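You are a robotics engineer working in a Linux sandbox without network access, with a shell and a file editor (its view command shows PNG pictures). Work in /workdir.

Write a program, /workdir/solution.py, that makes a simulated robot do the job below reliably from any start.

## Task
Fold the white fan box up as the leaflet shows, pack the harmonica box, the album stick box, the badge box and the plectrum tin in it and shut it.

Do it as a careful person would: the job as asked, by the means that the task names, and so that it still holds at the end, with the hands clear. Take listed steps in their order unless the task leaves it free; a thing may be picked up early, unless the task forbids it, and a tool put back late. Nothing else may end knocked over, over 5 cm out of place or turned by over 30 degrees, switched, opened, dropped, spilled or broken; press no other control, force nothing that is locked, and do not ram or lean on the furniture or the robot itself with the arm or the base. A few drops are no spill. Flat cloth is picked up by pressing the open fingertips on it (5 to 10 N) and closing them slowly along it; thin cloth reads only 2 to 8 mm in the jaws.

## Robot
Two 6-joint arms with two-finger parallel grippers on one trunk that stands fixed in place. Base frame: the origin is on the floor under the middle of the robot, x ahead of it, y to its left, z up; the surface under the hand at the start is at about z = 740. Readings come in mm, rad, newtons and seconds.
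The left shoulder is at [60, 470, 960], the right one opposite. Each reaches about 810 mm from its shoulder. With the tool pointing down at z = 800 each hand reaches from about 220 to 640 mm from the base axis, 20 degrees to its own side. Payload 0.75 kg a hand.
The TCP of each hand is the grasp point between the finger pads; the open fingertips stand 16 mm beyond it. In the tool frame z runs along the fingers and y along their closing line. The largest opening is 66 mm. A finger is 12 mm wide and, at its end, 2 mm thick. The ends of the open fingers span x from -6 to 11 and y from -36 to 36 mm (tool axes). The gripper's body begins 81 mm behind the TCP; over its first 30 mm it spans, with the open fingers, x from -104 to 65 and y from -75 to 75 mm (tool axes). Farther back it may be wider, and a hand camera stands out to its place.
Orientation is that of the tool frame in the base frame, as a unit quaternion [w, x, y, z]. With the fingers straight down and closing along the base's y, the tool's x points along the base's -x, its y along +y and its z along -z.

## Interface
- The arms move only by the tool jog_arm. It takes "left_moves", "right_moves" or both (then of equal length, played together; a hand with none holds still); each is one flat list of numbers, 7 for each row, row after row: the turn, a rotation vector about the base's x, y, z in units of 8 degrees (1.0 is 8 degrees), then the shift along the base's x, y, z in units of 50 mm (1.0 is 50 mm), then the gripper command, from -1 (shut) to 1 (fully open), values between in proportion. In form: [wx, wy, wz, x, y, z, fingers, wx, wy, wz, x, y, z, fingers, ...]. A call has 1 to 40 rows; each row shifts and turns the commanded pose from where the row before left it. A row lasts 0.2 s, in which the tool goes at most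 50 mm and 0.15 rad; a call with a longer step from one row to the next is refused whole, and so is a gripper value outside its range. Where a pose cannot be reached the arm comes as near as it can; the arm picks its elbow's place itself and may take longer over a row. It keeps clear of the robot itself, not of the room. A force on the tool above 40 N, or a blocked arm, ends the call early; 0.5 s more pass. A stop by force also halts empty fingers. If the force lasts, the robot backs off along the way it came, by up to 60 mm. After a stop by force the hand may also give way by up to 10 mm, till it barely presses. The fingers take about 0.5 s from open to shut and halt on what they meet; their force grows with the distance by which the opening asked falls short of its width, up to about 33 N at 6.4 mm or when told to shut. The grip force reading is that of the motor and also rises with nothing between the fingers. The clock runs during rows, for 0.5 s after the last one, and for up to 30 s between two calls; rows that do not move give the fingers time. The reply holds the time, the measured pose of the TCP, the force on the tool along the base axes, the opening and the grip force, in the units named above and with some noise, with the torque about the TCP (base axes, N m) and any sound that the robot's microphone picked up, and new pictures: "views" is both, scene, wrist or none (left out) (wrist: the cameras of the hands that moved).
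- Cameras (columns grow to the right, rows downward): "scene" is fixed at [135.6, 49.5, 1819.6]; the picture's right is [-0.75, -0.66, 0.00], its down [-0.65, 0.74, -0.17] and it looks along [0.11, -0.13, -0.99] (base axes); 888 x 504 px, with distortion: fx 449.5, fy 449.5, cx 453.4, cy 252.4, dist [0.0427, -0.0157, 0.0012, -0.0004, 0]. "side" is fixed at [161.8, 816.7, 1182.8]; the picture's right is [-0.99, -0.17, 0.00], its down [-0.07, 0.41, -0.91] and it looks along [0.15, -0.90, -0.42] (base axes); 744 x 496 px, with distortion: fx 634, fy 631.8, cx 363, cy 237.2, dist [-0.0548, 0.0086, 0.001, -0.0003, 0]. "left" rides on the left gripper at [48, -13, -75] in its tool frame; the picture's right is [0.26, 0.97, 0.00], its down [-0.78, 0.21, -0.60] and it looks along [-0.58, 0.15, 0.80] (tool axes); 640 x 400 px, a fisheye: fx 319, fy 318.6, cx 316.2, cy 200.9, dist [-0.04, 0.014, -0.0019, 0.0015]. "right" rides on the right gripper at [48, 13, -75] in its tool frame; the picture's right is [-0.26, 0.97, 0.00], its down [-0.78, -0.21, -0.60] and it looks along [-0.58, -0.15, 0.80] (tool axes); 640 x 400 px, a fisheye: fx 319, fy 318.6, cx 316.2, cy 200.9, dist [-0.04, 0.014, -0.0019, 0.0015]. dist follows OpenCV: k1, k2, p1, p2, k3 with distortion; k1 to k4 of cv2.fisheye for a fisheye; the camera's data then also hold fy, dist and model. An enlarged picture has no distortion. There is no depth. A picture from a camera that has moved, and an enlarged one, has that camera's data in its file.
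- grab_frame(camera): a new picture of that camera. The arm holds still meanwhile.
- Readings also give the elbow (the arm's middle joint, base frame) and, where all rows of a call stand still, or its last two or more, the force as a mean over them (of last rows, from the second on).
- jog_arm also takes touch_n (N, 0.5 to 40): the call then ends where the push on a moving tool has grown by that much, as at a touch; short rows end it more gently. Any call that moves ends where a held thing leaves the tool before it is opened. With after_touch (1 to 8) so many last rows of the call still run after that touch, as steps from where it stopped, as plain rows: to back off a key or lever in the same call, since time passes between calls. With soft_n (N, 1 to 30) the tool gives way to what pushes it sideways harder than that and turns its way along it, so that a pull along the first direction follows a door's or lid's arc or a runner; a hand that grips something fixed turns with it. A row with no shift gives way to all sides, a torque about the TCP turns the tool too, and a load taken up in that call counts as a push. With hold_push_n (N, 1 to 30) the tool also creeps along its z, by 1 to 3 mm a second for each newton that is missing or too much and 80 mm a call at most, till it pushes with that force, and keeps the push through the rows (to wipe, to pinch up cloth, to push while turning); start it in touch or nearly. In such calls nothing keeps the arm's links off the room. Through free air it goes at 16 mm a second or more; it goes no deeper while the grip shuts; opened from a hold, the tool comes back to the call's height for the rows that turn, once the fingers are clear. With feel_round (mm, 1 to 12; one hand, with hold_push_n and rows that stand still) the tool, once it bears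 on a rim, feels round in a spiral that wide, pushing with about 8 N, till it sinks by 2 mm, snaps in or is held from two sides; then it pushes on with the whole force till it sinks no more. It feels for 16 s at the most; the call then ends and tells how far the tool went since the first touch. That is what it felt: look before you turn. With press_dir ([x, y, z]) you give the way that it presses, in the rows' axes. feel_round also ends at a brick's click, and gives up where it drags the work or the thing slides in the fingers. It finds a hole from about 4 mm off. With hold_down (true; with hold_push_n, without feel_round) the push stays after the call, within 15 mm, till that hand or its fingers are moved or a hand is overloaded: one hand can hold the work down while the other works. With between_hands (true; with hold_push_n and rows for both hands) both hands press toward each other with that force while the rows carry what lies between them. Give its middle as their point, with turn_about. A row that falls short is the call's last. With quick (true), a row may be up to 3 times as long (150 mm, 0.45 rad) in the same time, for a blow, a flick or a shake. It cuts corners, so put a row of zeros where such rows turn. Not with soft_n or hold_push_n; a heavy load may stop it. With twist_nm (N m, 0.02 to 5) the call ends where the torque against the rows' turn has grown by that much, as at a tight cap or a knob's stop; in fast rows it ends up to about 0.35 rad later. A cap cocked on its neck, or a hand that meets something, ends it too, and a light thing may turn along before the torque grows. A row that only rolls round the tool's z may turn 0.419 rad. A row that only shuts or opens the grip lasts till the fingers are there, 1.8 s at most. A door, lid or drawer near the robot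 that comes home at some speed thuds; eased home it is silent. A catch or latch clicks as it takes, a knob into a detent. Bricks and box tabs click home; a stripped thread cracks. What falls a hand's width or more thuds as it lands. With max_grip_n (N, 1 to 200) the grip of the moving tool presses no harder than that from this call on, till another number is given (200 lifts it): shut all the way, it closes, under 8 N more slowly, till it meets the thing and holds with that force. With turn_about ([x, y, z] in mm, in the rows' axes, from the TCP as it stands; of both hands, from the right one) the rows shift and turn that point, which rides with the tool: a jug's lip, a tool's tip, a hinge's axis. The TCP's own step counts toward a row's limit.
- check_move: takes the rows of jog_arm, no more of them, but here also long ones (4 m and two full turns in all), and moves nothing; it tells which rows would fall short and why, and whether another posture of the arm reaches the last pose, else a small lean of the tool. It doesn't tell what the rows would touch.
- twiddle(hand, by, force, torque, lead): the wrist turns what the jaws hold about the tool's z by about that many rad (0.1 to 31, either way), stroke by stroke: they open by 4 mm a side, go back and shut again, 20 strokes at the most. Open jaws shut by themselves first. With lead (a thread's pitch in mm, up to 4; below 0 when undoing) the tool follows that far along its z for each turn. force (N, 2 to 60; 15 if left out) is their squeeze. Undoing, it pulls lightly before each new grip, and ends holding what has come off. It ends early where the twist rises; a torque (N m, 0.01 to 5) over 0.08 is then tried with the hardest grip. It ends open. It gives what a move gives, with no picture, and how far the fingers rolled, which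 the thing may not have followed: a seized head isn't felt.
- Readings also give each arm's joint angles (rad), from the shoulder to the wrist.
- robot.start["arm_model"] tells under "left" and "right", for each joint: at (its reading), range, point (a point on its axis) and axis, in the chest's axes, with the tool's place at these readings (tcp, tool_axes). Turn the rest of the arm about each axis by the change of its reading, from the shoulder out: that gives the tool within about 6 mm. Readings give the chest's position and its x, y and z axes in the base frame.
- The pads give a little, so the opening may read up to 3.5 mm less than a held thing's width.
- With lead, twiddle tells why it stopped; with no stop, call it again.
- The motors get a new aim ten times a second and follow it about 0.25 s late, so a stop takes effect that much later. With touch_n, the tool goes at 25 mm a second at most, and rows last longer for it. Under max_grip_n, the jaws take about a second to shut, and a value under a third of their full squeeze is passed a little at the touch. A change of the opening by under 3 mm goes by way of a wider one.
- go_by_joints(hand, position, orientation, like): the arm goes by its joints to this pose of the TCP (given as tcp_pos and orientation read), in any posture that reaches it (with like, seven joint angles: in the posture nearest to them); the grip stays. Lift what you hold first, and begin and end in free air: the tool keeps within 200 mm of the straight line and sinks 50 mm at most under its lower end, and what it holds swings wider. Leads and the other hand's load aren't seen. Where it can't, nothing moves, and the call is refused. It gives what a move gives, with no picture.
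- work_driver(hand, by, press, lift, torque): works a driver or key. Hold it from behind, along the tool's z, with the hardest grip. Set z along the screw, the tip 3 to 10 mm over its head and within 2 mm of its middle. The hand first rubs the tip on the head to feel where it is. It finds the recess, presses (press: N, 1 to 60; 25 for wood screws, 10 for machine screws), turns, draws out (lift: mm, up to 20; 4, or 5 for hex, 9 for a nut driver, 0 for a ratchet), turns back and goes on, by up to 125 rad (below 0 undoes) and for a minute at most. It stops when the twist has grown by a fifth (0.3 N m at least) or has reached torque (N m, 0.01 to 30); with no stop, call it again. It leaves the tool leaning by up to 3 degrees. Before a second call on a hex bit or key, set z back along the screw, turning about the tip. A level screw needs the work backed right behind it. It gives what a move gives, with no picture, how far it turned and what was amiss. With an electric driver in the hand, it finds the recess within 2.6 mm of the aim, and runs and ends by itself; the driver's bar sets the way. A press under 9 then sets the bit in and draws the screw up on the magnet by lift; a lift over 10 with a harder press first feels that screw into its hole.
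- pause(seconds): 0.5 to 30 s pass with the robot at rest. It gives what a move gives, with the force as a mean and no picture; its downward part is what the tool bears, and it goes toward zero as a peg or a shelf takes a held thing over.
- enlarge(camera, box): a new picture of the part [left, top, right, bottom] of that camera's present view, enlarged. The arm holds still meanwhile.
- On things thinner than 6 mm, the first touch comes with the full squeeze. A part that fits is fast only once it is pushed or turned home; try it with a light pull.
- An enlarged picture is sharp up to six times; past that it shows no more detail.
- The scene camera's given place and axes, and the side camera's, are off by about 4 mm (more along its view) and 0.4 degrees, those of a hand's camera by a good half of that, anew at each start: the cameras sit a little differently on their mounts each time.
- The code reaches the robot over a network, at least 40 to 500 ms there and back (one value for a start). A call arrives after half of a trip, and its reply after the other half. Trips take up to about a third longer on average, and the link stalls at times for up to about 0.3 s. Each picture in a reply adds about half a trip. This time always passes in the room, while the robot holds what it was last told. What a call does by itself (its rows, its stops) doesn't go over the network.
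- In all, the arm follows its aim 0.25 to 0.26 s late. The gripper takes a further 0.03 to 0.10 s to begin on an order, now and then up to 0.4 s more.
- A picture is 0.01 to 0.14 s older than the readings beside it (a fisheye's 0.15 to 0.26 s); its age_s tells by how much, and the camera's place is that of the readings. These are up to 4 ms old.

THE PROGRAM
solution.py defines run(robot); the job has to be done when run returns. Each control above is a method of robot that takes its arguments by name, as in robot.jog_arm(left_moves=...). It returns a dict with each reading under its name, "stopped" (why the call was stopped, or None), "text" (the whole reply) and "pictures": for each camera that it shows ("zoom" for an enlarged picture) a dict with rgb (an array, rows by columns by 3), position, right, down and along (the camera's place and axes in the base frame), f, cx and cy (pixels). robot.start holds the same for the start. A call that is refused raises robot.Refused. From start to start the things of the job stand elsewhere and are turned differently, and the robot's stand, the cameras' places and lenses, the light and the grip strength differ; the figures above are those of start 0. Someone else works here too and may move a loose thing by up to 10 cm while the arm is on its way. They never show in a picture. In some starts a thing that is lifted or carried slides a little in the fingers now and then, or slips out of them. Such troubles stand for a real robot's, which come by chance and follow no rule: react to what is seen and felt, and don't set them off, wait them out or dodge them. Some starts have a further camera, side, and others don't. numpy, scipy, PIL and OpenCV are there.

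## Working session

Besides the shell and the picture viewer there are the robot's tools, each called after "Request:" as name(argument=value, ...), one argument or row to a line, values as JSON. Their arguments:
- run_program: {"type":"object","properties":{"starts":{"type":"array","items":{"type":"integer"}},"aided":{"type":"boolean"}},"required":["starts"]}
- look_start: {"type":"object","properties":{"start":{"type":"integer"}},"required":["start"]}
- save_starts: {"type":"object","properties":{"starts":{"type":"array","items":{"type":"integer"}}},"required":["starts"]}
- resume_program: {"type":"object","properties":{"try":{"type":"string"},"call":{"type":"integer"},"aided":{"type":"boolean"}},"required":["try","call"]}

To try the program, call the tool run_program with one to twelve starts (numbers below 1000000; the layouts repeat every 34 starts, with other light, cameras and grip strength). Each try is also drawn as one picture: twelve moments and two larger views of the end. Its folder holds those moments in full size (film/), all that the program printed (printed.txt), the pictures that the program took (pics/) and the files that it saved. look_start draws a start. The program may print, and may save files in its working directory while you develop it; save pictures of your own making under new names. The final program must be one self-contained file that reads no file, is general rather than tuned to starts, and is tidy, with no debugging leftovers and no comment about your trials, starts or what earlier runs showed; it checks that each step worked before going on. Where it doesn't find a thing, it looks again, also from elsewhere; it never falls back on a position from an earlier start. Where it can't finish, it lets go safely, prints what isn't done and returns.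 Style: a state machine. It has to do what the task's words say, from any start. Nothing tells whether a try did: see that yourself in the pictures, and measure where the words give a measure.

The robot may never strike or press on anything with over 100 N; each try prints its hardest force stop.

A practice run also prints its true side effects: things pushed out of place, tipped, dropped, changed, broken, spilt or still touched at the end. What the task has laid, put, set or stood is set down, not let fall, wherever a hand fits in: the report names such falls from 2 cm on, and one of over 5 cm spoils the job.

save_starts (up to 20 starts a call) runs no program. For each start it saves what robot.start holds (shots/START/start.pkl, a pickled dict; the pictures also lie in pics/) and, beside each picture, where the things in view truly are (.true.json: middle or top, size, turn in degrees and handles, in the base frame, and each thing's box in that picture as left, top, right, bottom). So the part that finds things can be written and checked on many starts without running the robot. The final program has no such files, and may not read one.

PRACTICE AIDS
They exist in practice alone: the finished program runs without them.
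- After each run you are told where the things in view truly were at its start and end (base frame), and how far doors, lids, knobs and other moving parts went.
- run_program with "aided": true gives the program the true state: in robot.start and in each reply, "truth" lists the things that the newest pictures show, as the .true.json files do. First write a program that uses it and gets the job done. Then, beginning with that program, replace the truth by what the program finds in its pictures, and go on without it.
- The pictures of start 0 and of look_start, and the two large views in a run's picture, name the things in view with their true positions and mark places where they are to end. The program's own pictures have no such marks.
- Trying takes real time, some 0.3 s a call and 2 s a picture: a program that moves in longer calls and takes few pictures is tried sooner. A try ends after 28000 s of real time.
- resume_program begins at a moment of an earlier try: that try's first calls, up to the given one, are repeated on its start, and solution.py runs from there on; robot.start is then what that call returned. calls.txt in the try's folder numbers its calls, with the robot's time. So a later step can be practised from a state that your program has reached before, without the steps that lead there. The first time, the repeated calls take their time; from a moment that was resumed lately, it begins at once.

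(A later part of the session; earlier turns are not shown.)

```bash
cd /workdir && cat src/c.py
```

```text
# ---------------------------------------------------------------- the bench

BOARD_TOP = 749.0
BOARD_DEPTH = 330.0
SITE = vec(408, -90, BOARD_TOP)     # where both hands reach all of the box
STAND_FRONT = 187.0                 # the grippers have to stay ahead of the robot's stand
REST = {"left": Pose(vec(80, 230, 960), tool(-85, 0)), "right": Pose(vec(80, -230, 960), tool(85, 0))}
HOLDS = {"left": ((0, 35, 0), tool(-90, 40)), "right": ((0, -30, 0), tool(90, 35))}


class Bench:
    """What is known of the box and the board, and the moves that every step uses."""

    def __init__(self, robot):
        self.rig = Rig(robot)
        self.arms = self.rig.arms
        self.box = None
        self.view = None            # the latest look at the box
        self.locked = set()         # creases that no longer spring back
        self.resting = set()
        self.holder = None          # the hand that presses the card on the board

    def at(self, p, R, opening, by=None, force=ZERO, speed=None, firm=None, swing=False):
        """An aim in the box frame; with by, p is the inner face of the finger that pushes that way."""
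        p, frame = np.asarray(p, float), self.box.pose
        if by is not None:
            p = p + R[:, 1] * np.sign(R[:, 1] @ by) * opening / 2
        return Aim(frame(p), frame.R @ R, opening, frame.R @ force, speed,
                   None if firm is None else frame.R @ firm, swing)

    def where(self, hand, by=None):
        """Where the fingertips, or the one that pushes along by, are in the box frame."""
        arm = self.arms[hand]
        pose = self.box.pose.inverse() @ arm.pose
        return pose.p if by is None else pose.p - pose.R[:, 1] * np.sign(pose.R[:, 1] @ by) * arm.opening / 2

    def lag(self, hand, direction):
        """How far the hand is short of its aim along a direction of the box frame."""
        return -self.arms[hand].error @ self.box.pose.R @ direction

    def raised(self, hand, height):
        p = self.arms[hand].aim.p
        return Aim(vec(p[0], p[1], max(p[2], BOARD_TOP + height)), force=ZERO, speed=25)

    def approach(self, hand, aim, height=110):
        """The way over the top to an aim in free air."""
        self.resting.discard(hand)
        if self.holder == hand:
            self.holder = None
        above = vec(aim.p[0], aim.p[1], max(aim.p[2], BOARD_TOP + height))
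        return [Aim(force=ZERO), self.raised(hand, height), Aim(above, aim.R, aim.opening, ZERO, 40, swing=True),
                replace(aim, speed=aim.speed or 25)]

    def retire(self, *hands, height=130):
        for hand in hands:
            if hand not in self.resting:
                if self.holder == hand:
                    self.holder = None
                self.rig.go(hand, Aim(force=ZERO), self.raised(hand, height))
                self.rig.anchor(hand, REST[hand])
                self.resting.add(hand)

    def look(self, expected=None):
        """Find the box anew from above, taking it to be folded as known or as now expected."""
        box = self.box.folded(expected or {})
        creases = [name for name, angle in box.angles.items() if angle and name not in self.locked]
        for margin in (45, 170):
            corners = box.corners()
            self.view = self.rig.scene_view(np.vstack([corners + margin * way for way in (X, -X, Y, -Y)]))
            guesses = box, search_box(self.view, box, margin, range(-margin // 6, margin // 6 + 1, 3))
            found, count, share = max((fit_box(self.view, guess, creases) for guess in guesses), key=lambda f: f[1])
            if count >= 50 and share >= 0.45:
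                self.box = found
                return
        raise Fault("the box is not to be seen")

    def is_folded(self, crease, angle):
        """Whether a panel has left its flat place; if so it is taken to stand at about that angle."""
        return white_share(self.view, self.box.folded({crease: angle}), {crease: 0}) < 0.45

    def hold(self, hand, spot=None, R=None, opening=50, height=110):
        """Press the card on the board with both fingertips."""
        if spot is None:
            spot, R = HOLDS[hand]
        p = vec(*spot) + Z * (CARD + 5.5 * abs(R[2, 0]))
        self.rig.go(hand, *self.approach(hand, self.at(p + 9 * Z, R, opening), height), settle=True)
        self.rig.go(hand, self.at(p, R, opening, speed=5), self.at(p, R, opening, force=-28 * Z))
        if abs(self.where(hand)[2] - p[2]) > 7:
            raise Fault(f"the {hand} hand did not come down on the card")
        self.holder = hand

    def bring(self, goal):
        """Slide the card under the holding hand until the box frame lies at goal."""
        arm = self.arms[self.holder]
        for _ in range(5):
            change = goal @ self.box.pose.inverse()
            way = (goal.p - self.box.pose.p) * [1, 1, 0]
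            if abs(way[0]) < 3 and abs(way[1]) < 6 and abs(rotvec(change.R)[2]) < np.radians(1.5):
                return
            end = change @ arm.pose
            end.p[2], drag = arm.aim.p[2], 5 * unit(way) - 12 * Z
            R = rot(Z * rotvec(end.R @ arm.aim.R.T)[2]) @ arm.aim.R
            self.rig.go(self.holder, Aim(force=drag), Aim(end.p, R, speed=8), Aim(force=-28 * Z))
            self.box = Box(Pose(self.box.pose.p + way, goal.R), self.box.angles)
            self.look()
        raise Fault("the card does not slide to where the hands reach it")

    def crowding(self, hand, aim):
        """How much farther from the robot an aim must be for the gripper to clear the stand."""
        arm = self.arms[hand]
        sent = arm.chain.forward(arm.chain.inverse(aim)[0] - arm.offset)
        return STAND_FRONT - sent([(x, y, -97) for x in (-20, 20) for y in (-75, 75)])[:, 0].min()


# ---------------------------------------------------------------- folding

def poker(inward, R, lean=14, yaw=8):
    """Tool axes near R whose rear finger leans out and leads with its low corner, to catch an edge."""
    z = R[:, 2] / abs(R[2, 2])
    z = unit(z - inward * (z @ inward) + inward * np.tan(np.radians(lean)))
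    back = (inward * (z @ inward) - z) * [1, 1, 0]
    y = turn(Z, yaw * np.sign(np.cross(back, inward)[2])) @ inward * np.sign(R[:, 1] @ inward)
    x = unit(np.cross(turn(np.cross(y, Z) * np.sign(y @ inward), lean) @ y, z))
    return np.array([x, np.cross(z, x), z]).T


class Folder(Bench):
    """The folds. Card springs back, so each crease is bent past where it should stay."""

    def touch_edge(self, hand, edge, inward, R):
        """Slide one fingertip along the board against a cut edge; returns where it is."""
        edge = edge + 5.5 * R[:, 0] * np.sign(R[2, 0])

        def at(depth, force=ZERO, z=0, **more):
            return self.at(edge + depth * inward + z * Z, R, OPEN, inward, force, **more)

        self.rig.go(hand, at(-7, z=5, speed=25), settle=True)
        self.rig.go(hand, at(-7, speed=5), at(-7, -8 * Z), at(-7, 4 * inward - 8 * Z),
                    at(1, 4 * inward - 8 * Z, speed=4), at(1, 10 * inward - 8 * Z, firm=inward))
        return self.where(hand, inward)

    def arc(self, start, inward, R, length, angles, push, lift):
        """Carry an edge round its crease by pushing it toward the crease."""
        way = [self.at(start, R, OPEN, inward, push * inward - Z, firm=inward)]
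        for a in angles:
            c, n = cos_sin(a)
            force = push * (inward * c - Z * n) + lift * (0.43 * a + 6.8) / 12 * (inward * n + Z * c)
            way.append(self.at(start + length * (inward * (1 - c) + Z * n), R, OPEN, inward, force, 8, inward))
        return way

    def lift_edge(self, hand, edge, inward, R, length, lift, top):
        """Get a fingertip under a panel that lies flat, and raise it. A first small lift leaves the gap."""
        edge = vec(*edge)
        way = self.approach(hand, self.at(edge - 7 * inward + 25 * Z, R, OPEN, inward))
        self.rig.move(**{hand: way, self.holder: [Aim(force=-32 * Z - 4 * self.box.pose.R @ inward)]})
        for _ in range(4):
            start = self.touch_edge(hand, edge, inward, R)
            self.rig.go(hand, *self.arc(start, inward, R, length, [np.degrees(7 / length)], 10, lift),
                        self.at(start + 4.5 * Z, R, OPEN, inward, 5 * inward, 3),
                        self.at(start + 4.5 * Z - 5 * inward, R, OPEN, inward, speed=3))
            start = self.touch_edge(hand, edge, inward, R)
            self.rig.go(hand, *self.arc(start, inward, R, length, np.arange(10, top + 1, 10), 9, lift))
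            if self.lag(hand, inward) > -5:
                return start
            self.rig.go(hand, self.at(edge - 7 * inward + 40 * Z, R, OPEN, inward))
        raise Fault("the fingertip does not get under the edge")

    def fold_side(self, s):
        inward = -s * X
        R = poker(inward, tool(90, 17))
        self.lift_edge("right", (s * 139.4, -42, 0), inward, R, 51, 2.3, 40)
        way = []
        for a in range(60, 136, 15):
            c, n = cos_sin(a)
            x, z = (51 * c, min(51 * n - 4, 38)) if a < 90 else (38 * c, 3 + 38 * n - c * (a - 90) / 20)
            way.append(self.at((s * (89 + x + 1.5 * n), -40, z), R, OPEN, inward, 4.6 * (inward * n + Z * c), 14))
        self.rig.go("right", *way, *[self.at((s * x, -40, z), R, OPEN, inward, speed=20)
                                     for x, z in ((55, 25), (80, 50), (85, 80))])

    def fold_ear(self, hand, s, end):
        """Sweep an ear round, at the front (end -1) or the back (end 1) of a side wall."""
        inward = -s * X

        def at(a, z, speed):
            c, n = cos_sin(a)
            R = turn(np.cross(inward, Z), np.interp(a, [20, 130], [4, -8])) @ tool(-end * 90, 28)
            return self.at(vec(s * (94 - 42 * n), end * (68.5 + 42 * c), z) + 6 * R[:, 0], R, 36, inward, speed=speed)

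        self.rig.go(hand, *self.approach(hand, at(-38, 25, 22), 85), settle=True)
        self.rig.go(hand, *[at(a, np.interp(a, [20, 135], [25, 17]), 14) for a in range(-15, 136, 15)],
                    *[at(a, 17, 16) for a in range(115, 20, -22)], at(20, 22, 16), at(20, 80, 16))

    def fold_front(self):
        """Bend the top crease of the front wall while that still lies low, then raise the wall."""
        x = self.lift_edge("right", (0, -178.2, 0), Y, poker(Y, tool(0, 10)), 56, 1.5, 30)[0]

        def at(y, z, push, lean, lift=0, speed=8):
            return self.at((x, y, z), poker(Y, tool(0, 10), lean), OPEN, Y, push * Y + lift * Z, speed)

        self.rig.go("right", at(-167, 44, 4, 11, 1), at(-158, 54, 5, 6), at(-142, 63, 4, 2, -1),
                    at(-120, 67, 4, 0, -1), at(-98, 62, 4, 0, -1))
        self.rig.go("right", at(-120, 63, 0, 2, speed=14), at(-150, 52, 0, 10, speed=14), at(-175, 36, 0, 20, speed=14),
                    at(-165, 20, 0, 24, speed=14), at(-145, 5, 0, 24, speed=14), at(-138, 1, 0, 24, -3),
                    at(-114, 1, 5, 24, -2, 5))
        self.rig.go("right", *[at(-71 - 42 * c - 1.5 * n, 1 + 42 * n, 2.5 * n, 24 - a / 9, 2.5 * c)
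                               for a in (20, 45, 70, 88) for c, n in [cos_sin(a)]])
        self.rig.go("right", at(-100, 30, 0, 14), at(-135, 25, 0, 14), at(-165, 35, 0, 14, speed=30),
                    at(-185, 46, 0, 14, speed=30))

    def jaws(self, outer, inner, press=0, speed=None):
        """The right hand across the front wall, with its fingertips at these (Y, Z)."""
        span = np.subtract(inner, outer)
        R = rot(X * np.arctan2(span[1], span[0])) @ tool(0, 6)
        return self.at((0, *np.add(outer, inner) / 2), R, min(OPEN, norm(span)), force=-press * Z, speed=speed)

    def at_side(self, s, x, z, opening, speed=None):
        """The left hand astride a side wall, leaning so that shutting it sets the wall upright."""
        return self.at((s * x, 25, z), turn(Y, -15 * s) @ tool(-90, 35), opening, s * X, speed=speed)

    def clamp_side(self, s):
        self.rig.go("left", *self.approach("left", self.at_side(s, 78, 30, 62, 22), 85), self.at_side(s, 84, 11, 56, 8),
                    settle=True)
        self.rig.go("left", *[self.at_side(s, 86, 11, opening) for opening in np.linspace(52, 15, 8)], rest=2)

    def unclamp_side(self, s):
        self.rig.go("left", *[self.at_side(s, x, 11, opening) for x, opening in
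                              zip(np.linspace(84, 78, 6), np.linspace(22, 60, 6))], self.at_side(s, 74, 85, 62, 25))

    def roll_front(self):
        """Roll the inner wall over the ears while the left hand keeps the side walls upright."""
        jaws = self.jaws
        self.rig.go("right", jaws((-185, 56), (-140, 120)), jaws((-190, 80), (-159, 110)), jaws((-181, 40), (-150, 70)),
                    settle=True)
        self.rig.go("right", jaws((-121, 44), (-90, 74), speed=10), jaws((-95, 44), (-65, 74), speed=10),
                    jaws((-78, 36), (-44, 72), speed=8))
        self.clamp_side(1)
        self.unclamp_side(1)
        self.clamp_side(-1)
        self.look({"front": 80, "top": 60, ("front ear", 1): 90, ("front ear", -1): 90, ("side", 1): 80, ("side", -1): 85})
        self.rig.go("right", *[jaws(outer, inner, press, 8) for outer, inner, press in (
            ((-75, 32), (-32, 66), 1), ((-74, 30), (-26, 54), 2), ((-74, 26), (-29, 38), 3), ((-74, 24), (-39, 26), 3),
            ((-74, 20), (-50, 19), 3), ((-73, 18), (-58, 17), 3), ((-72, 17), (-63, 17), 3))])
        self.rig.go("right", jaws((-69.5, 20), (-65.5, 20), 3), jaws((-69.5, 20), (-65.5, 20), 18), rest=3)
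        thickness = self.arms["right"].opening
        self.rig.go("right", jaws((-69.5, 20), (-65.5, 20)), jaws((-80, 24), (-52, 24)), jaws((-80, 70), (-52, 70)))
        self.unclamp_side(-1)
        return thickness

    def press_front(self):
        """Press on top of the front wall, so that its tabs snap into their slots."""
        R = tool(90, 0)
        self.rig.go("right", *self.approach("right", self.at((0, -67, 63), R, OPEN), 80), settle=True)
        self.rig.go("right", *[self.at((0, -67, 53), R, OPEN, force=-f * Z, speed=4) for f in (5, 12, 20, 30)], rest=3)
        height = self.where("right")[2]
        self.rig.go("right", self.at((0, -67, 53), R, OPEN), self.at((0, -67, 80), R, OPEN))
        return height

    def grip_front(self):
        R = turn(X, -1.5) @ tool(0, 6)
        self.rig.go("right", *self.approach("right", self.at((0, -67.5, 22), R, 40, speed=20), 80), settle=True)
        self.rig.go("right", *[self.at((0, -67.5, 20), R, opening) for opening in (30, 20, 12, 6, 3)],
                    Aim(force=-6 * Z), rest=2)
        if not 5 < self.arms["right"].opening < 13:
            raise Fault("the right hand does not have the front wall")

    def free_front(self):
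        self.rig.go("right", Aim(force=ZERO), Aim(opening=10), Aim(opening=20), Aim(opening=40), self.raised("right", 90))

    def tuck_back_ear(self, s):
        """Bend a back ear nearly flat against its side wall, so that it stays square."""
        R = turn(Y, -s * (14 if s > 0 else 3)) @ tool(-90, 32)

        def at(x, y, speed, push=0, z=16):
            return self.at((s * x, y, z), R, 44, s * X, push * s * X, speed)

        self.rig.go("left", *self.approach("left", at(58, 135, 22), 85), settle=True)
        self.rig.go("left", at(58, 70, 14), at(60, 46, 12), at(72, 35, 6), at(86, 32, 4, 4), rest=1)
        self.rig.go("left", at(72, 35, 4), at(60, 46, 6), at(56, 62, 6), at(56, 100, 14), at(56, 110, 33, z=85))

    def fold_wing(self, s):
        inward = -s * X
        self.lift_edge("left", (s * 127, 205, 0), inward, poker(inward, tool(-90, 17)), 42.5, 2.6, 40)
        way = []
        for a in range(60, 181, 15):
            c, n = cos_sin(a)
            R = poker(inward, tool(-90, np.interp(a, [60, 120], [17, 32])))
            x, z = ((42.5 * c, min(42.5 * n - 4, 30)) if a < 90
                    else (30 * c, 1.5 + 30 * n - c * (a - 90) / 20 + 5 * abs(R[2, 0])))
            way.append(self.at((s * (84.5 + x + 1.5 * n), 203, z), R, OPEN, inward, 5 * (inward * n + Z * c), 12))
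        self.rig.go("left", *way, *[self.at((s * x, 203, z), R, OPEN, inward, speed=speed) for x, z, speed in (
            (56, 20, 5), (66, 32, 6), (80, 36, 6), (98, 36, 8), (100, 80, 20))])

    def raise_by_wing(self):
        """Start the back wall's crease by lifting the lid at its near wing."""
        def at(a, opening, dz=0, speed=14):
            R = turn(X, a)
            return self.at(vec(-84.5, 72, 1.5 + dz) + R @ vec(0, 118 + a / 25, 16), R @ tool(-90, 40), opening, speed=speed)

        self.rig.go("left", *self.approach("left", at(0, 40, speed=20), 90), settle=True)
        self.rig.go("left", at(0, 20), at(0, 8), at(0, 0), rest=2)
        if self.arms["left"].opening < 0.8:
            raise Fault("the left hand does not have the wing")
        self.rig.go("left", *[at(a, 0) for a in (10, 20, 30, 40, 52, 40, 30, 18)], at(18, 10), at(18, 40), at(18, 40, 80, 25))

    def fold_back_and_flap(self):
        """Stand the back wall up from under the lid's end, then take the flap and fold it on the way down."""
        def under(y, z, lean=35, speed=16):
            return self.at((0, y, z), turn(X, -lean) @ tool(0, 0), OPEN, -Y, speed=speed)

        def behind(a, lean=35):
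            c, n = cos_sin(a)
            return under(72 + 199 * c + 2 * n, 199 * n - 2 * c, lean)

        def on_flap(a, flap, opening):
            (c, n), R = cos_sin(a), turn(X, flap - 90) @ tool(0, 0)
            return self.at(vec(0, 72 + 185 * c, 1.5 + 185 * n) - 14 * R[:, 2], R, opening, speed=16)

        self.rig.go("left", *self.approach("left", under(308, 25, speed=25), 130), settle=True)
        self.rig.go("left", under(306, 6, speed=8), under(272, 6, speed=10), *map(behind, (12, 24, 36, 48, 60, 70)),
                    behind(80, 37), behind(92, 40))
        self.rig.go("left", behind(80, 37), behind(68), behind(54, 34), on_flap(56, 57, 40), on_flap(56, 57, 20),
                    on_flap(56, 57, 0), rest=3)
        if self.arms["left"].opening < 0.8:
            self.rig.go("left", Aim(opening=OPEN))
            raise Fault("the left hand does not have the flap")
        self.rig.go("left", *[on_flap(a, np.interp(a, [8, 56], [110, 57]), 0) for a in (45, 35, 25, 16, 8)],
                    on_flap(10, 100, 0), on_flap(13, 92, 0), on_flap(14, 85, 20), on_flap(15, 80, OPEN),
                    self.at((0, 270, 150), tool(0, 0), OPEN))

    def shut_lid(self):
        """The left hand brings the lid over; the right backs the tray and then steers the flap inside."""
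        pusher = tool(90, 45)

        def left(y, z, lean=45, opening=0, speed=16, force=ZERO):
            return self.at((0, y, z), turn(X, -lean) @ tool(0, 0), opening, Y, force, speed)

        def behind(a, r):
            c, n = cos_sin(a)
            return left(72 + r * c + 3 * n, r * n - 3 * c)

        def on_lid(a, lean, r=56, opening=64, speed=8, press=0):
            c, n = cos_sin(a)
            return left(72 - r * c + 3 * n, 52.5 + r * n + 3 * c, lean, opening, speed, -press * (Z + 0.7 * Y))

        def right(y, z, speed=8, force=ZERO):
            return self.at(vec(0, y, z) + 5.5 * pusher[:, 0], pusher, 50, force=force, speed=speed)

        def on_flap(a, push):
            (c, n), (fc, fn) = cos_sin(27), cos_sin(a)
            return right(74 - 133 * c + 27 * fc + 1.5 * fn, 52.5 + 133 * n + 27 * fn - 1.5 * fc, 10, push * vec(0, -fn, fc))

        self.rig.move(left=self.approach("left", left(305, 30, speed=25), 150),
                      right=self.approach("right", right(-85, 48, 15), 100), settle=True)
        self.rig.move(left=[left(300, 8, speed=8), left(255, 8, speed=10), behind(14, 172)], right=[right(-73.5, 48, 4)])
        self.rig.go("left", *[behind(a, r) for a, r in ((30, 172), (45, 172), (60, 170), (70, 155), (80, 125), (88, 105))],
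                    on_lid(82, 46, 50, 0), on_lid(75, 46, 50, 0), on_lid(65, 46, 54, 30), on_lid(55, 46, 58, 58),
                    on_lid(45, 45, speed=6), on_lid(35, 40, speed=6), on_lid(27, 36, speed=4, press=3))
        self.rig.go("right", right(-85, 48, 4), right(-120, 60, 15), right(-125, 130, 20),
                    on_flap(170, 0), on_flap(195, 0), on_flap(220, 2), on_flap(240, 4), on_flap(260, 5))
        self.rig.move(left=[on_lid(20, 31, speed=3, press=3)], right=[right(-53, 74, force=6 * Y)])
        self.rig.move(left=[on_lid(12, 26, speed=3, press=3)], right=[right(-54, 68, force=6 * Y)])
        self.rig.go("right", right(-66, 70, 4), right(-90, 80))
        self.rig.go("left", on_lid(6, 22, opening=61, speed=3, press=3))
        self.rig.go("left", on_lid(6, 22, opening=61), left(22, 66, 20, OPEN, 4), left(24, 100, 20, OPEN, 10))

    def press_lid(self):
        """Press the lid flush, with the fingertips half on the front wall; returns how high they came to rest."""
        R = tool(90, 0)
        self.rig.go("right", *self.approach("right", self.at((0, -62, 80), R, OPEN), 110), settle=True)
        self.rig.go("right", self.at((0, -62, 54), R, OPEN, speed=5), Aim(force=-12 * Z), rest=2)
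        height = self.where("right")[2]
        self.rig.go("right", Aim(force=ZERO), self.at((0, -62, 75), R, OPEN, speed=5))
        return height
```

```bash
cd /workdir && cat src/d.py && cat src/dev.py && cat tools/build.py
```

```text
# ---------------------------------------------------------------- picking and placing

@dataclass
class Berth:
    """Which hand lays a thing where in the box, and how that hand is tilted about its closing line."""
    hand: str
    spot: tuple
    azimuth: float
    tilt: float


BERTHS = {HARMONICA: Berth("left", (4, 44), 0, 25), ALBUM: Berth("right", (-3, -17), 90, 0),
          BADGES: Berth("right", (-51, -10), 0, 0), TIN: Berth("left", (51, -16), -48, 35)}
TABLE_TOP = 740.0


def gripper_balls(opening):
    """The gripper as balls (x, y, z from the fingertips, radius)."""
    fingers = [(x * (4 + back / 9), s * (opening / 2 + 1 + back / 4), -back, 1.5 + back / 4)
               for back in (2, 9, 18, 30, 48, 72) for x in (-1, 1) for s in (-1, 1)]
    return np.array(fingers + [(48, 0, -85, 22), (0, 55, -112, 25), (0, -55, -112, 25), (0, 0, -112, 30), (-80, 0, -145, 35)])


class Packer(Folder):
    """Finds the four things, picks them up and sets them down."""

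    def __init__(self, robot):
        super().__init__(robot)
        self.lying = {}             # thing: its pose when last seen
        self.board = None           # the middle of the board's far edge
        self.carrying = None        # (hand, thing, the fingertips' pose in the thing's frame)

    def find(self, thing):
        """Look for a thing from above, with its hand out of the way; failing that with both hands out of it."""
        middle = self.board(vec(-BOARD_DEPTH / 2, 0, 0))
        for hands in ([BERTHS[thing].hand], HANDS):
            self.retire(*hands)
            pose = search_thing(self.rig.scene_view(), thing, middle, (280, 580))
            if pose is not None:
                view = self.rig.scene_view(pose.p + 90 * np.array([X, -X, Y, -Y]))
                pose, count, _ = fit_thing([view], thing, search_thing(view, thing, pose.p - Z * thing.size[2] / 2, (80, 80))
                                           or pose, (10, 10, 1, 2, 2, 10))
                if count >= 15:
                    self.lying[thing] = pose
                    return pose
        raise Fault(f"the {thing.name} is not to be seen")

    def sight(self, thing, views, near):
        """A thing's pose from close views, or None. It may lie aslant over the board's edge."""
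        rough = search_thing(views[-1], thing, near.p - Z * thing.size[2] / 2, (130, 130))
        if rough is None:
            return None
        level = fit_thing(views, thing, rough, (10, 10, 6, 0.3, 0.3, 10))
        slanted = max((fit_thing(views, thing, rough.nudged(vec(0, 0, 0, *lean, 0)), (10, 10, 4, 10, 10, 10))
                       for lean in ((0, 0), (20, 0), (-20, 0), (0, 15), (0, -15))), key=lambda f: f[1])
        pose, count, share = slanted if slanted[0].R[2, 2] < np.cos(np.radians(7)) and slanted[1] >= level[1] else level
        return pose if count >= 20 * len(views) and share > 0.65 else None

    def obstacles(self, apart_from):
        """Points on the card and the other things that a hand has to keep off."""
        points = [frame(PANELS[name].points) for name, frame in self.box.frames().items()]
        points += [other.footprint(pose) + Z * z * other.size[2] for other, pose in self.lying.items()
                   if other is not apart_from for z in (0, 0.5)]
        leaflet = [(10 + 0.55 * (z + 9), y, z) for z in range(0, 260, 20) for y in range(-290, 200, 20)]
        points = np.vstack([*points, self.board(leaflet)])
        return points[points[:, 2] > BOARD_TOP + 6]

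    def trouble(self, hand, pose, opening, obstacles):
        """How awkward, close to obstacles or close to the robot's stand a pose of the hand is."""
        balls = gripper_balls(opening)
        near = obstacles[np.linalg.norm(obstacles - pose.p, axis=1) < 230]
        gap = (np.linalg.norm(pose(balls[:, :3])[:, None] - near, axis=2) - balls[:, 3:]).min(initial=50)
        stand = max(0, self.crowding(hand, pose) + 4) if pose.p[0] < 300 else 0
        return self.arms[hand].cost(pose) + max(0, 9 - gap) / 3 + max(0, 1 - gap) + stand

    def choose_grip(self, thing, pose):
        """The best way to take a thing: its pose, turned to suit, the fingertips' pose in that frame, the opening."""
        berth, (length, width, height) = BERTHS[thing], thing.size
        obstacles, options = self.obstacles(thing), []
        for spin in range(0, 360, 20 if thing.round else 90 if length == width else 180):
            turned = pose.nudged(vec(0, 0, 0, 0, 0, spin))
            for tilt in (berth.tilt, berth.tilt + 12, berth.tilt - 12):
                for shift in (0, -12, 12) if length > width else (0,):
                    grip = Pose(vec(shift + 7 * np.tan(np.radians(tilt)), 0, 6 + 5.5 * abs(cos_sin(tilt)[1]) - height / 2),
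                                tool(0, tilt))
                    for spare in (22, 12):
                        opening = min(OPEN, width + spare)
                        options.append((self.trouble(berth.hand, turned @ grip, opening, obstacles) + abs(shift) / 8
                                        + abs(tilt - berth.tilt) / 4 + (22 - spare) / 10, turned, grip, opening))
        return min(options, key=lambda option: option[0])[1:]

    def pick(self, thing):
        """Look at a thing from two sides with the hand's camera, take it and lift it."""
        hand, width = BERTHS[thing].hand, thing.size[1]
        arm, pose = self.arms[hand], self.find(thing)
        for _ in range(3):
            pose, grip, opening = self.choose_grip(thing, pose)
            over = pose @ grip
            aside = 55 * over.R[:, 1] * np.sign(over.R[:, 1] @ (arm.chain.points[1] - over.p))
            self.rig.go(hand, *self.approach(hand, Aim(over.p + aside + 105 * Z, over.R, OPEN), 135), rest=1, settle=True)
            views = [self.rig.hand_view(hand)]
            self.rig.go(hand, Aim(over.p + 80 * Z, speed=25), rest=1, settle=True)
            views.append(self.rig.hand_view(hand))
            seen = self.sight(thing, views, pose)
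            if seen is not None and norm(seen.p - pose.p) < 30:
                break
            pose = seen or self.sight(thing, views[1:], pose) or self.find(thing)
        else:
            raise Fault(f"the {thing.name} does not stay where it was seen")
        self.lying[thing] = seen
        pose, grip, opening = self.choose_grip(thing, seen)
        over = pose @ grip
        self.rig.go(hand, Aim(over.p + 65 * Z, over.R, opening, swing=True), Aim(over(-28 * Z), speed=20), rest=1, settle=True)
        self.rig.go(hand, Aim(over.p, speed=8))
        if norm(arm.error) > 7:
            raise Fault(f"the fingers do not get round the {thing.name}")
        self.rig.go(hand, *[Aim(opening=width + d) for d in (8, 3, -3, -9)], rest=2)
        if abs(arm.opening - width + 1.5) > 3.5:
            self.rig.go(hand, Aim(opening=opening), rest=1)
            raise Fault(f"the {thing.name} is not squarely between the fingers")
        self.carrying = hand, thing, pose.inverse() @ arm.pose
        del self.lying[thing]
        self.rig.go(hand, Aim(over(-15 * Z), speed=10))

    def check_load(self):
        """See how the carried thing lies in the fingers now."""
        hand, thing, grip = self.carrying
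        arm = self.arms[hand]
        if arm.opening < thing.size[1] - 6:
            raise Fault(f"the {thing.name} has slipped out")
        pose, count, share = fit_thing([self.rig.hand_view(hand)], thing, arm.pose @ grip.inverse(),
                                       (8, 1, 5, 2, 15, 2), (14, 8, 4, 2, 1.5))
        if count >= 20 and share > 0.6:
            self.carrying = hand, thing, pose.inverse() @ arm.pose

    def hand_pose_for(self, place):
        """The pose that sets the carried thing level at place, or as nearly level as the arm allows."""
        hand, thing, grip = self.carrying
        usual = tool(0, BERTHS[thing].tilt)
        for share in (1, 0.6, 0.3, 0):
            R = rot(share * rotvec(grip.R @ usual.T)) @ usual
            slant = R @ grip.R.T
            rise = abs(slant[2]) @ thing.size / 2 - thing.size[2] / 2
            pose = place @ Pose(slant @ grip.p + rise * Z, R)
            if self.arms[hand].cost(pose) < 10:
                break
        return pose

    def put(self, place, sink=0.0):
        """Carry the thing to a pose and set it down; the surface may be lower than that by sink."""
        hand, thing, _ = self.carrying
        arm, width = self.arms[hand], thing.size[1]
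        pose = self.hand_pose_for(place)
        self.rig.go(hand, *self.approach(hand, Aim(pose.p + 58 * Z, pose.R, speed=20), 125), rest=1, settle=True)
        self.check_load()
        pose = self.hand_pose_for(place)
        self.rig.go(hand, Aim(pose.p + 55 * Z, pose.R, speed=10), Aim(pose.p + 14 * Z, speed=14), settle=True)
        self.rig.go(hand, Aim(pose.p - (1.5 + sink) * Z, speed=5), rest=1)
        if arm.pose.p[2] - pose.p[2] > 8:
            raise Fault(f"the {thing.name} does not come down where it should")
        self.let_go()
        self.lying[thing] = place

    def let_go(self):
        hand, thing, _ = self.carrying
        arm, width = self.arms[hand], thing.size[1]
        p = vec(*arm.aim.p[:2], arm.pose.p[2])
        self.carrying = None
        self.rig.go(hand, Aim(p, opening=width - 2), Aim(opening=width + 3), Aim(opening=width + 7), Aim(),
                    Aim(p + 25 * Z, speed=8), Aim(p + 75 * Z, speed=20), rest=1)

    def room_round_card(self, stands):
        """A function that gives points' distance from all that the card and the fingers sweep at these stands."""
        step, corner = 3.0, self.board(vec(-BOARD_DEPTH / 2, 0, 0))[:2] - (400, 700)
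        free = np.ones((270, 470), np.uint8)
        shapes = [panel.outline for panel in PANELS.values()] + [mirrored([(165, 180), (165, 235)])]
        tongues = [mirrored([(30, -215), (30, -170)]), mirrored([(35, 290), (35, 360)])]
        poses = [self.box.pose, *stands]
        sweeps = [(shape, a, b) for shape in shapes for a, b in zip(poses, poses[1:])]
        for shape, a, b in sweeps + [(shape, stands[-1], stands[-1]) for shape in tongues]:
            points = np.vstack([pose(np.insert(np.array(shape, float), 2, 0, 1))[:, :2] for pose in (a, b)])
            cv2.fillConvexPoly(free, cv2.convexHull(((points - corner)[:, ::-1] / step).round().astype(np.int32)), 0)
        distance = cv2.distanceTransform(free, cv2.DIST_L2, 5) * step
        return lambda points: float(sample(distance, (points[:, :2] - corner)[:, ::-1] / step).min())

    def choose_parking(self, thing, room):
        """A free, flat place for the carried thing, on the board if there is one, else on the table beside it."""
        hand, _, grip = self.carrying
        side = 1 if hand == "left" else -1
        others = [other.footprint(pose)[:, :2] for other, pose in self.lying.items()]
        options = []
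        for x, y, azimuth in product(range(-305, -20, 10), range(170, 520, 10), range(0, 360, 45)):
            on_board = Pose(vec(x, side * y, thing.size[2] / 2), turn(Z, azimuth))
            rim = thing.footprint(on_board)
            inside = min(400 - abs(rim[:, 1]).max(), -rim[:, 0].max(), BOARD_DEPTH + rim[:, 0].min())
            beside = min(abs(rim[:, 1]).min() - 405, -90 - rim[:, 0].max(), BOARD_DEPTH - 15 + rim[:, 0].min())
            if max(inside, beside) > 4:
                rim = self.board(rim)
                gap = min((np.linalg.norm(rim[:, None, :2] - other, axis=2).min() for other in others), default=99)
                if min(room(rim) - 8, gap - 18) > 0:
                    options.append((3 * (inside <= 4) + max(0, 35 - room(rim)) / 10 + max(0, 40 - gap) / 10
                                    + max(0, 12 - max(inside, beside)) / 8
                                    + norm(rim.mean(0) - self.arms[hand].pose.p) / 200, self.board @ on_board))
        obstacles = self.obstacles(thing)
        options = [(cost + self.trouble(hand, place @ grip, thing.size[1] + 16, obstacles), place)
                   for cost, place in sorted(options, key=lambda option: option[0])[:400]]
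        cost, place = min(options, key=lambda option: option[0], default=(np.inf, None))
        if cost > 25:
            raise Fault(f"there is no room to lay the {thing.name} aside")
        return place

    def is_packed(self, thing, pose):
        """Whether a thing lies low inside the walls."""
        rim = self.box.pose.inverse()(thing.footprint(pose))
        return abs(rim[:, 0]).max() < 90 and -65 < rim[:, 1].min() and rim[:, 1].max() < 69 and rim[:, 2].max() < 24


# ---------------------------------------------------------------- the job

CALIBRATION_POSES = {
    "left": [((-10, 170, 140), tool(0, 0)), ((-20, 90, 100), turn(X, -30) @ tool(0, 5)), ((0, 60, 110), tool(-45, 25)),
             ((30, 70, 90), tool(-90, 30)), ((-80, 150, 100), tool(-115, 15)), ((20, 220, 110), tool(-90, -10)),
             ((0, 190, 140), tool(-150, 5))],
    "right": [((-20, -90, 130), tool(0, 0)), ((-50, -130, 100), turn(X, 20) @ tool(-20, 10)), ((30, -130, 110), tool(60, 0)),
              ((60, -60, 90), tool(90, 22)), ((-80, -70, 100), tool(115, 15)), ((-20, -130, 110), tool(90, -15)),
              ((0, -60, 140), tool(150, 5))]}
SIDES = (1, -1)
TRAY = {"front": 90, "top": 90, "inner": 90, **{(name, s): 90 for name in ("side", "front ear") for s in SIDES}}


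class Job(Packer):
    """The state machine. Each state does one step, checks it and names the next."""
    TRIES = 4

    def __init__(self, robot):
        super().__init__(robot)
        self.stands = {}            # where the box frame is to lie for each step
        self.packed = []
        self.tucked = set()

    def run(self, state="survey"):
        faults = Counter()
        while state:
            try:
                state = getattr(self, state)()
            except Fault as fault:
                faults[state] += 1
                print(f"{state}: {fault}")
                if not self.recover() or faults[state] >= self.TRIES + 4 * (state == "pack"):
                    print(f"Not done: stopped at the step '{state}', with {len(self.packed)} of {len(THINGS)} things packed.")
                    return
        print("The box is folded, packed and shut.")

    def recover(self):
        """Set down what is carried, let go of the card and bring both hands to rest."""
        for _ in range(3):
            try:
                if self.carrying:
                    hand, thing, _ = self.carrying
                    if self.arms[hand].opening < thing.size[1] - 6:
                        self.carrying = None
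                    else:
                        self.put_back()
                for hand, arm in self.arms.items():
                    if hand not in self.resting:
                        arm.give_way()
                        self.rig.go(hand, Aim(opening=min(OPEN, max(arm.aim.opening, arm.opening + 14))), Aim(),
                                    Aim(arm.pose(-25 * Z), speed=10))
                self.resting = set()
                self.retire(*HANDS, height=170)
< truncated lines 273-305 >
...ig.anchor(hand, REST[hand])
            self.resting.add(hand)
        self.box = search_box(self.rig.scene_view(), Box(Pose(SITE + 30 * X, np.eye(3))), 260, range(-30, 31, 3))
        self.look()
        return "calibrate"

    def calibrate(self):
        """The arms' readings are some degrees off; the flat blank, seen from many sides, tells by how much."""
        views = []
        for hand in HANDS:
            self.resting.discard(hand)
            for p, R in CALIBRATION_POSES[hand]:
                self.rig.go(hand, Aim(SITE + p, R, OPEN, swing=True, speed=40), rest=2)
                views.append(self.rig.hand_view(hand))
            self.retire(hand, height=160)
        before = self.box.pose.p
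        self.look()
        if norm(self.box.pose.p - before) > 2:
            raise Fault("the blank was moved meanwhile")
        box, share = calibrate(self.rig, self.box, self.view, views)
        if share < 0.55:
            raise Fault("the views of the blank do not agree")
        self.box = box
        for hand in HANDS:
            self.rig.anchor(hand, REST[hand])
        self.board = box.pose @ Pose(vec(board_far_edge(self.rig.scene_view(), box), 59, 0), np.eye(3))
        return "plan"

    def plan(self):
        """Choose where the card is to lie for each fold: a fingertip needs board beside the edge that it lifts."""
        far, (x, y, _) = self.board.p[0], self.box.pose.p
        x, y = np.clip(x, SITE[0] - 10, SITE[0]), np.clip(y, SITE[1] - 8, SITE[1] + 10)

        def stand(x):
            # the far wing has to stay short of the leaflet behind the board
            return Pose(vec(x, y, BOARD_TOP), turn(Z, np.clip((x + 120 - far) / 3.6, 0, 7)))

        def near_stand(hand, edge, R, stand):
            aim = self.at(vec(*edge, 0) - 10 * X, poker(X, R), OPEN, X)
            aim = self.box.pose.inverse() @ Pose(aim.p, aim.R)
            least = x + 5 + self.crowding(hand, stand(x) @ aim)
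            return stand(max(least, x - 10, far - BOARD_DEPTH + 15 - edge[0]))

        self.stands = {
            ("side", 1): stand(min(x, far - 163)),
            ("side", -1): near_stand("right", (-139.4, -42), tool(90, 17), stand),
            "ears": stand(min(x, max(far - 120, x - 12))),
            ("wing", 1): stand(min(x, far - 152)),
            ("wing", -1): near_stand("left", (-127, 205), tool(-90, 17), lambda x: Pose(vec(x, y, BOARD_TOP), np.eye(3))),
            "tray": Pose(vec(x - 5, y + 5, BOARD_TOP), np.eye(3))}
        return "clear"

    def in_turn(self, name):
        """The two sides, the one whose stand is nearer first."""
        return sorted(SIDES, key=lambda s: norm(self.stands[name, s].p - self.box.pose.p))

    def clear(self):
        """Lay aside the things that are in the way of the card or of the fingers that fold it."""
        self.look()
        stands = [self.stands[name, s] for name in ("side", "wing") for s in self.in_turn("side")]
        room = self.room_round_card(stands + [self.stands["tray"]])
        for thing in THINGS:
            if thing not in self.lying:
                self.find(thing)
        for thing in THINGS:
            if room(thing.footprint(self.lying[thing])) < 5:
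                self.pick(thing)
                self.put(self.choose_parking(thing, room), sink=9)
                if room(thing.footprint(self.find(thing))) < 3:
                    raise Fault(f"the {thing.name} is still in the way")
        return "sides"

    def sides(self):
        order = self.still_flat("side", self.in_turn("side"))
        if order and self.arms["left"].cost(self.box.pose @ Pose(vec(*HOLDS["left"][0]), HOLDS["left"][1])) > 8:
            self.keep_hold("right", ("side", order[0]))
        for s in order:
            self.keep_hold("left", ("side", s))
            self.fold_side(s)
            self.retire("right")
            self.confirm({("side", s): 68})
        return "front_ears"

    def front_ears(self):
        return self.ears("front ear", "right", -1, "back_ears")

    def back_ears(self):
        return self.ears("back ear", "left", 1, "front")

    def ears(self, name, hand, end, then):
        self.keep_hold(OTHER[hand], "ears")
        for s in self.still_flat(name):
            self.fold_ear(hand, s, end)
        self.retire(hand)
        self.confirm({(name, s): 62 for s in SIDES})
        return then

    def front(self):
        self.keep_hold("left", "ears", spot=(0, 35, 0), R=tool(-90, 42), opening=30)
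        self.fold_front()
        self.retire("right")
        self.confirm({"front": 36})
        self.box = self.box.folded({"top": 38})
        return "roll"

    def roll(self):
        self.keep_hold("left", "ears", spot=(0, 35, 0), R=tool(-90, 42), opening=30)
        self.rig.clicks = 0
        thickness = self.roll_front()
        if not 5 < thickness < 11.5:
            self.box = self.box.folded({"front": 45, "top": 45, "inner": 20, **{("side", s): 72 for s in SIDES}})
            raise Fault("the inner wall is not down against the front wall")
        self.box = self.box.folded(TRAY)
        self.locked = set(TRAY)
        return "lock"

    def lock(self):
        self.retire(*HANDS)
        self.look()
        if self.rig.clicks < 2:
            self.press_front()
        if self.rig.clicks < 2:
            self.grip_front()
            self.free_front()
            raise Fault("the tabs have not clicked into their slots")
        return "tuck"

    def tuck(self):
        self.retire("left")
        self.look()
        self.grip_front()
        self.look()
        for s in SIDES:
            if s not in self.tucked:
                self.tuck_back_ear(s)
                self.tucked.add(s)
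                self.box = self.box.folded({("back ear", s): 90})
        self.free_front()
        return "wings"

    def wings(self):
        on_lid = dict(spot=(0, 140, 0), R=tool(90, 40), height=130)
        for s in self.still_flat("wing", self.in_turn("wing")):
            self.keep_hold("right", ("wing", s), **on_lid)
            self.fold_wing(s)
            self.retire("left")
            self.confirm({("wing", s): 92})
        self.keep_hold("right", "tray", **on_lid)
        return "back"

    def back(self):
        self.retire(*HANDS)
        self.look()
        self.grip_front()
        self.look()
        if not self.box.angles.get("back"):
            self.raise_by_wing()
            self.box = self.box.folded({"back": 12})
        self.fold_back_and_flap()
        self.free_front()
        self.retire(*HANDS)
        self.look({"back": 15, "flap": 50})
        return "pack"

    def pack(self):
        for thing in THINGS:
            if thing not in self.packed:
                berth = BERTHS[thing]
                self.retire(*HANDS)
                self.look()
                self.pick(thing)
                place = self.box.pose @ Pose(vec(*berth.spot, CARD + thing.size[2] / 2), turn(Z, berth.azimuth))
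                self.put(place)
                seen = self.sight(thing, [self.rig.hand_view(berth.hand)], place) or self.find(thing)
                self.lying[thing] = seen
                if not self.is_packed(thing, seen):
                    raise Fault(f"the {thing.name} does not lie in the box")
                self.packed.append(thing)
        return "shut"

    def shut(self):
        self.retire(*HANDS)
        self.look()
        self.shut_lid()
        self.retire(*HANDS)
        shut = {"back": 90, "lid": 90, "flap": 90}
        self.look(shut)
        self.press_lid()
        self.retire(*HANDS)
        self.look()
        return None


def run(robot):
    Job(robot).run()


# ======== development only
import pickle, sys, base64, time, os, copyreg
np.set_printoptions(precision=1, suppress=True, linewidth=200)
LOG = open('log.txt', 'w')
def log(*a): print(*a, file=LOG, flush=True)
def short(k): return ''.join(w[0] for w in k.replace('white fan box ', '').split())
def mine(k): return k if isinstance(k, str) else ''.join(w[0] for w in k[0].split()) + '+-'[k[1] < 0]
class Spy:
    def __init__(s, robot, n=0):
        s.r = robot; s.n = n; s.start = robot.start; s.Refused = robot.Refused; s.truth = {}; s.t = 0
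    def __getattr__(s, name):
        def f(**kw):
            try: r = getattr(s.r, name)(**kw)
            except s.Refused as e: log('REFUSED', name, e); raise
            s.n += 1; s.t = r.get('time_s', s.t)
            if r.get('truth') and r.get('pictures'): s.truth = {t['name']: t for t in r['truth']}; s.all.update(s.truth)
            if r['stopped'] or 'out of reach' in r['text']: log('  STOP', r['stopped'], [l for l in r['text'].splitlines() if 'reach' in l])
            for l in r['text'].splitlines():
                if 'heard' in l: log('  ', l)
            return r
        return f
    all = {}
    def state(s):
        b = s.truth.get('white fan box')
        return (f"{b['centre']} {b['yaw']} t{b.get('tilt')} " if b else '') + ' '.join(f"{short(k)}={t['now']:.0f}" for k, t in s.truth.items() if abs(t.get('now', 0)) >= 1)
def caller(skip=('go', 'move', 'dev_move', '<listcomp>')):
    f = sys._getframe(2)
    while f.f_code.co_name in skip: f = f.f_back
    return f.f_code.co_name, f.f_lineno
_move = Rig.move
def dev_move(self, rest=0, settle=False, **ways):
    name, line = caller()
    parts = [ways]
    if name in SPLIT and len(ways) == 1 and not settle:
        (h, w), = ways.items(); k = SPLIT[name]; parts = [{h: w[i:i + k]} for i in range(0, len(w), k)]
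    for i, part in enumerate(parts):
        try: _move(self, rest if i == len(parts) - 1 else 0, settle, **part)
        finally:
            for h in part:
                a = self.arms[h]; B = JOB.box.pose if JOB.box else Pose(ZERO, np.eye(3))
                log(f'[{self.robot.n}] {self.robot.t:.0f}s {name}:{line} {h[0]}', B.inverse()(a.pose.p), 'err', a.error @ B.R, 'F', a.force, 'w', a.opening)
        if name in SPLIT or name in TRACE:
            self.robot.grab_frame(camera='scene'); log('      true', self.robot.state())
            if name in SHOTS: shot(self, SHOTS[name])
def shot(rig, spec):
    cam, p, r = spec; c = SIDE if cam == 'side' else rig.scene
    if c is None: return
    uv = View(c, camera_pose(c), None).project(JOB.box.pose(vec(*p)) + r * np.vstack([np.eye(3), -np.eye(3)])); box = np.clip([uv.min(0), uv.max(0)], 0, c['rgb'].shape[1::-1]).astype(int)
    if (box[1] - box[0]).min() > 16: rig.robot.enlarge(camera=cam, box=box.ravel().tolist())
Rig.move = dev_move
_fit_box = fit_box; FITS = []
def fit_box(*a, **k):
    r = _fit_box(*a, **k); FITS.append(f'{r[1]}/{r[2]:.2f}'); return r
_look = Bench.look
def look(self, expected=None):
    FITS.clear(); t = time.process_time()
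    try: _look(self, expected)
    finally:
        b = self.box; log(f'[{self.rig.robot.n}] look', b.pose.p[:2], f'{np.degrees(rotvec(b.pose.R)[2]):.1f}', ' '.join(f'{mine(k)}={v:.0f}' for k, v in b.angles.items() if v and k not in self.locked), *FITS, f'cpu {time.process_time() - t:.1f}'); log('      true', self.rig.robot.state())
        if self.view is not None and DRAW:
            im = self.view.picture['rgb'].copy()
            for u in self.view.project(b.edges(self.view.pose.p)[0][0]): cv2.circle(im, tuple(np.round(u * 16).astype(int).tolist()), 14, (255, 0, 0), -1, cv2.LINE_AA, 4)
            cv2.imwrite(f'look{self.rig.robot.n:04d}.jpg', im[:, :, ::-1])
Bench.look = look
_ws = white_share
def white_share(view, box, angles):
    r = _ws(view, box, angles); log('   white share', angles, round(float(r), 2)); return r
def said(cls, name):
    old = getattr(cls, name)
    def f(self, thing, *a, **k):
        r = old(self, thing, *a, **k); t = self.rig.robot.all.get(thing.name, {})
        log(f'   {name} {thing.name}', *(('None',) if r is None else (r.p, f'yaw {np.degrees(np.arctan2(r.R[1, 0], r.R[0, 0])):.0f} tilt', np.degrees(r.R[:2, 2]))), '| true', t.get('centre'), t.get('yaw'), t.get('tilt')); return r
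    setattr(cls, name, f)
said(Packer, 'find'); said(Packer, 'sight'); said(Packer, 'choose_parking')
_cl = Packer.check_load
def check_load(self):
    g = self.carrying[2]; _cl(self); d = self.carrying[2] @ g.inverse(); log('   load', d.p, np.degrees(rotvec(d.R)))
Packer.check_load = check_load
class Stop(Exception): pass
class P(pickle.Pickler):
    def persistent_id(s, o):
        if isinstance(o, Spy): return 'robot'
        if isinstance(o, View): return 'none'
        if isinstance(o, Thing): return o.name
        if isinstance(o, np.ndarray) and o.size > 100000: return 'img %d %d' % o.shape[:2]
        if isinstance(o, type) and globals().get(o.__name__) is o and o.__name__ in ('Pose', 'Aim', 'Arm', 'Chain', 'Rig', 'Box', 'Job'): return 'cls ' + o.__name__
class U(pickle.Unpickler):
    def persistent_load(s, k):
        if k.startswith('img'): return np.zeros((*map(int, k.split()[1:]), 3), np.uint8)
        if k.startswith('cls'): return globals()[k[4:]]
        return {'robot': s.spy, 'none': None, **{t.name: t for t in THINGS}}[k]
def staged(name):
    old = getattr(Job, name)
    def f(self):
        n = self.rig.robot.n
        with open(f'state_{n:04d}_{name}.pkl', 'wb') as o: P(o).dump((name, n, self, SIDE))
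        log(f'=== {name} [{n}] {self.rig.robot.t:.0f}s')
        if name == UNTIL: raise Stop
        try: return old(self)
        except Fault as e:
            log('FAULT', e); self.nf = getattr(self, 'nf', 0) + 1
            if self.nf > MAXF: print('fault', name, e); self.rig.robot.grab_frame(camera='scene'); log('      true', self.rig.robot.state()); raise Stop
            raise
    setattr(Job, name, f)
for _n in STATES: staged(_n)
def run(robot):
    global JOB, SIDE
    import io, zlib
    spy = Spy(robot)
    if RESUME:
        u = U(io.BytesIO(zlib.decompress(base64.b64decode(RESUME)))); u.spy = spy; state, spy.n, JOB, SIDE = u.load(); JOB.nf = 0
        for k, v in Job.__new__(Job).__dict__.items(): JOB.__dict__.setdefault(k, v)
    else: JOB = Job(spy); state = 'survey'; SIDE = robot.start['pictures'].get('side')
    try: JOB.run(state)
    except Stop: pass
    log('END', spy.n, spy.t, spy.state())
"""build.py final | build.py dev [key=value ...] [resume=run_start/call]"""
import sys,glob,zlib,base64,re
src=''.join(open(f'/workdir/src/{f}.py').read() for f in 'abcd')
if sys.argv[1]=='dev':
    o=dict(SPLIT='{}',TRACE='()',SHOTS='{}',DRAW='True',UNTIL='None',MAXF='99',RESUME='None')
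    for a in sys.argv[2:]:
        k,v=a.split('=',1)
        if k=='resume':
            run,n=v.split('/'); f=glob.glob(f'/workdir/runs/{run}/state_{int(n):04d}_*.pkl')[0]; o['RESUME']=repr(base64.b64encode(zlib.compress(open(f,'rb').read())))
        else: o[k]=repr(v) if k=='UNTIL' else v
    states=sorted(set(re.findall(r'(?:return|-?1,) "([a-z_]+)"\)?\n',src[src.index('class Job'):]))|{'survey'})
    src+='\n'+''.join(f'{k}={v}\n' for k,v in o.items())+f'STATES={states}\n'+open('/workdir/src/dev.py').read(); print(states)
open('/workdir/solution.py','w').write(src); compile(src,'s','exec')
```

```bash
cd /workdir && sed -n 268,312p src/d.py; grep -n "^SPLIT\|^UNTIL\|^MAXF\|^STATES" solution.py
```

```text
                        arm.give_way()
                        self.rig.go(hand, Aim(opening=min(OPEN, max(arm.aim.opening, arm.opening + 14))), Aim(),
                                    Aim(arm.pose(-25 * Z), speed=10))
                self.resting = set()
                self.retire(*HANDS, height=170)
                return True
            except Fault as fault:
                print(f"while letting go: {fault}")
        return False

    def put_back(self):
        _, thing, _ = self.carrying
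        self.put(self.choose_parking(thing, self.room_round_card([self.box.pose])), sink=9)

    def keep_hold(self, hand, stand, **how):
        """Have this hand, and it alone, on the card, and the card at a stand."""
        self.retire(OTHER[hand])
        if self.holder != hand:
            self.retire(hand)
            self.look()
            self.hold(hand, **how)
            self.look()
        self.bring(self.stands[stand])

    def confirm(self, angles):
        """Look whether these panels are folded; those that are not count as flat again."""
        self.look(angles)
        flat = [name for name, angle in angles.items() if not self.is_folded(name, angle)]
        self.box = self.box.folded(dict.fromkeys(flat, 0))
        if flat:
            raise Fault(f"still flat: {flat}")

    def still_flat(self, name, order=SIDES):
        return [s for s in order if not self.box.angles.get((name, s))]

    def survey(self):
        for hand in HANDS:
            self.rig.anchor(hand, REST[hand])
            self.resting.add(hand)
        self.box = search_box(self.rig.scene_view(), Box(Pose(SITE + 30 * X, np.eye(3))), 260, range(-30, 31, 3))
        self.look()
        return "calibrate"

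    def calibrate(self):
        """The arms' readings are some degrees off; the flat blank, seen from many sides, tells by how much."""
1642:SPLIT={}
1646:UNTIL='roll'
1647:MAXF=2
1649:STATES=['back', 'back_ears', 'calibrate', 'clear', 'front', 'front_ears', 'lock', 'pack', 'plan', 'roll', 'shut', 'sides', 'survey', 'tuck', 'wings']
```

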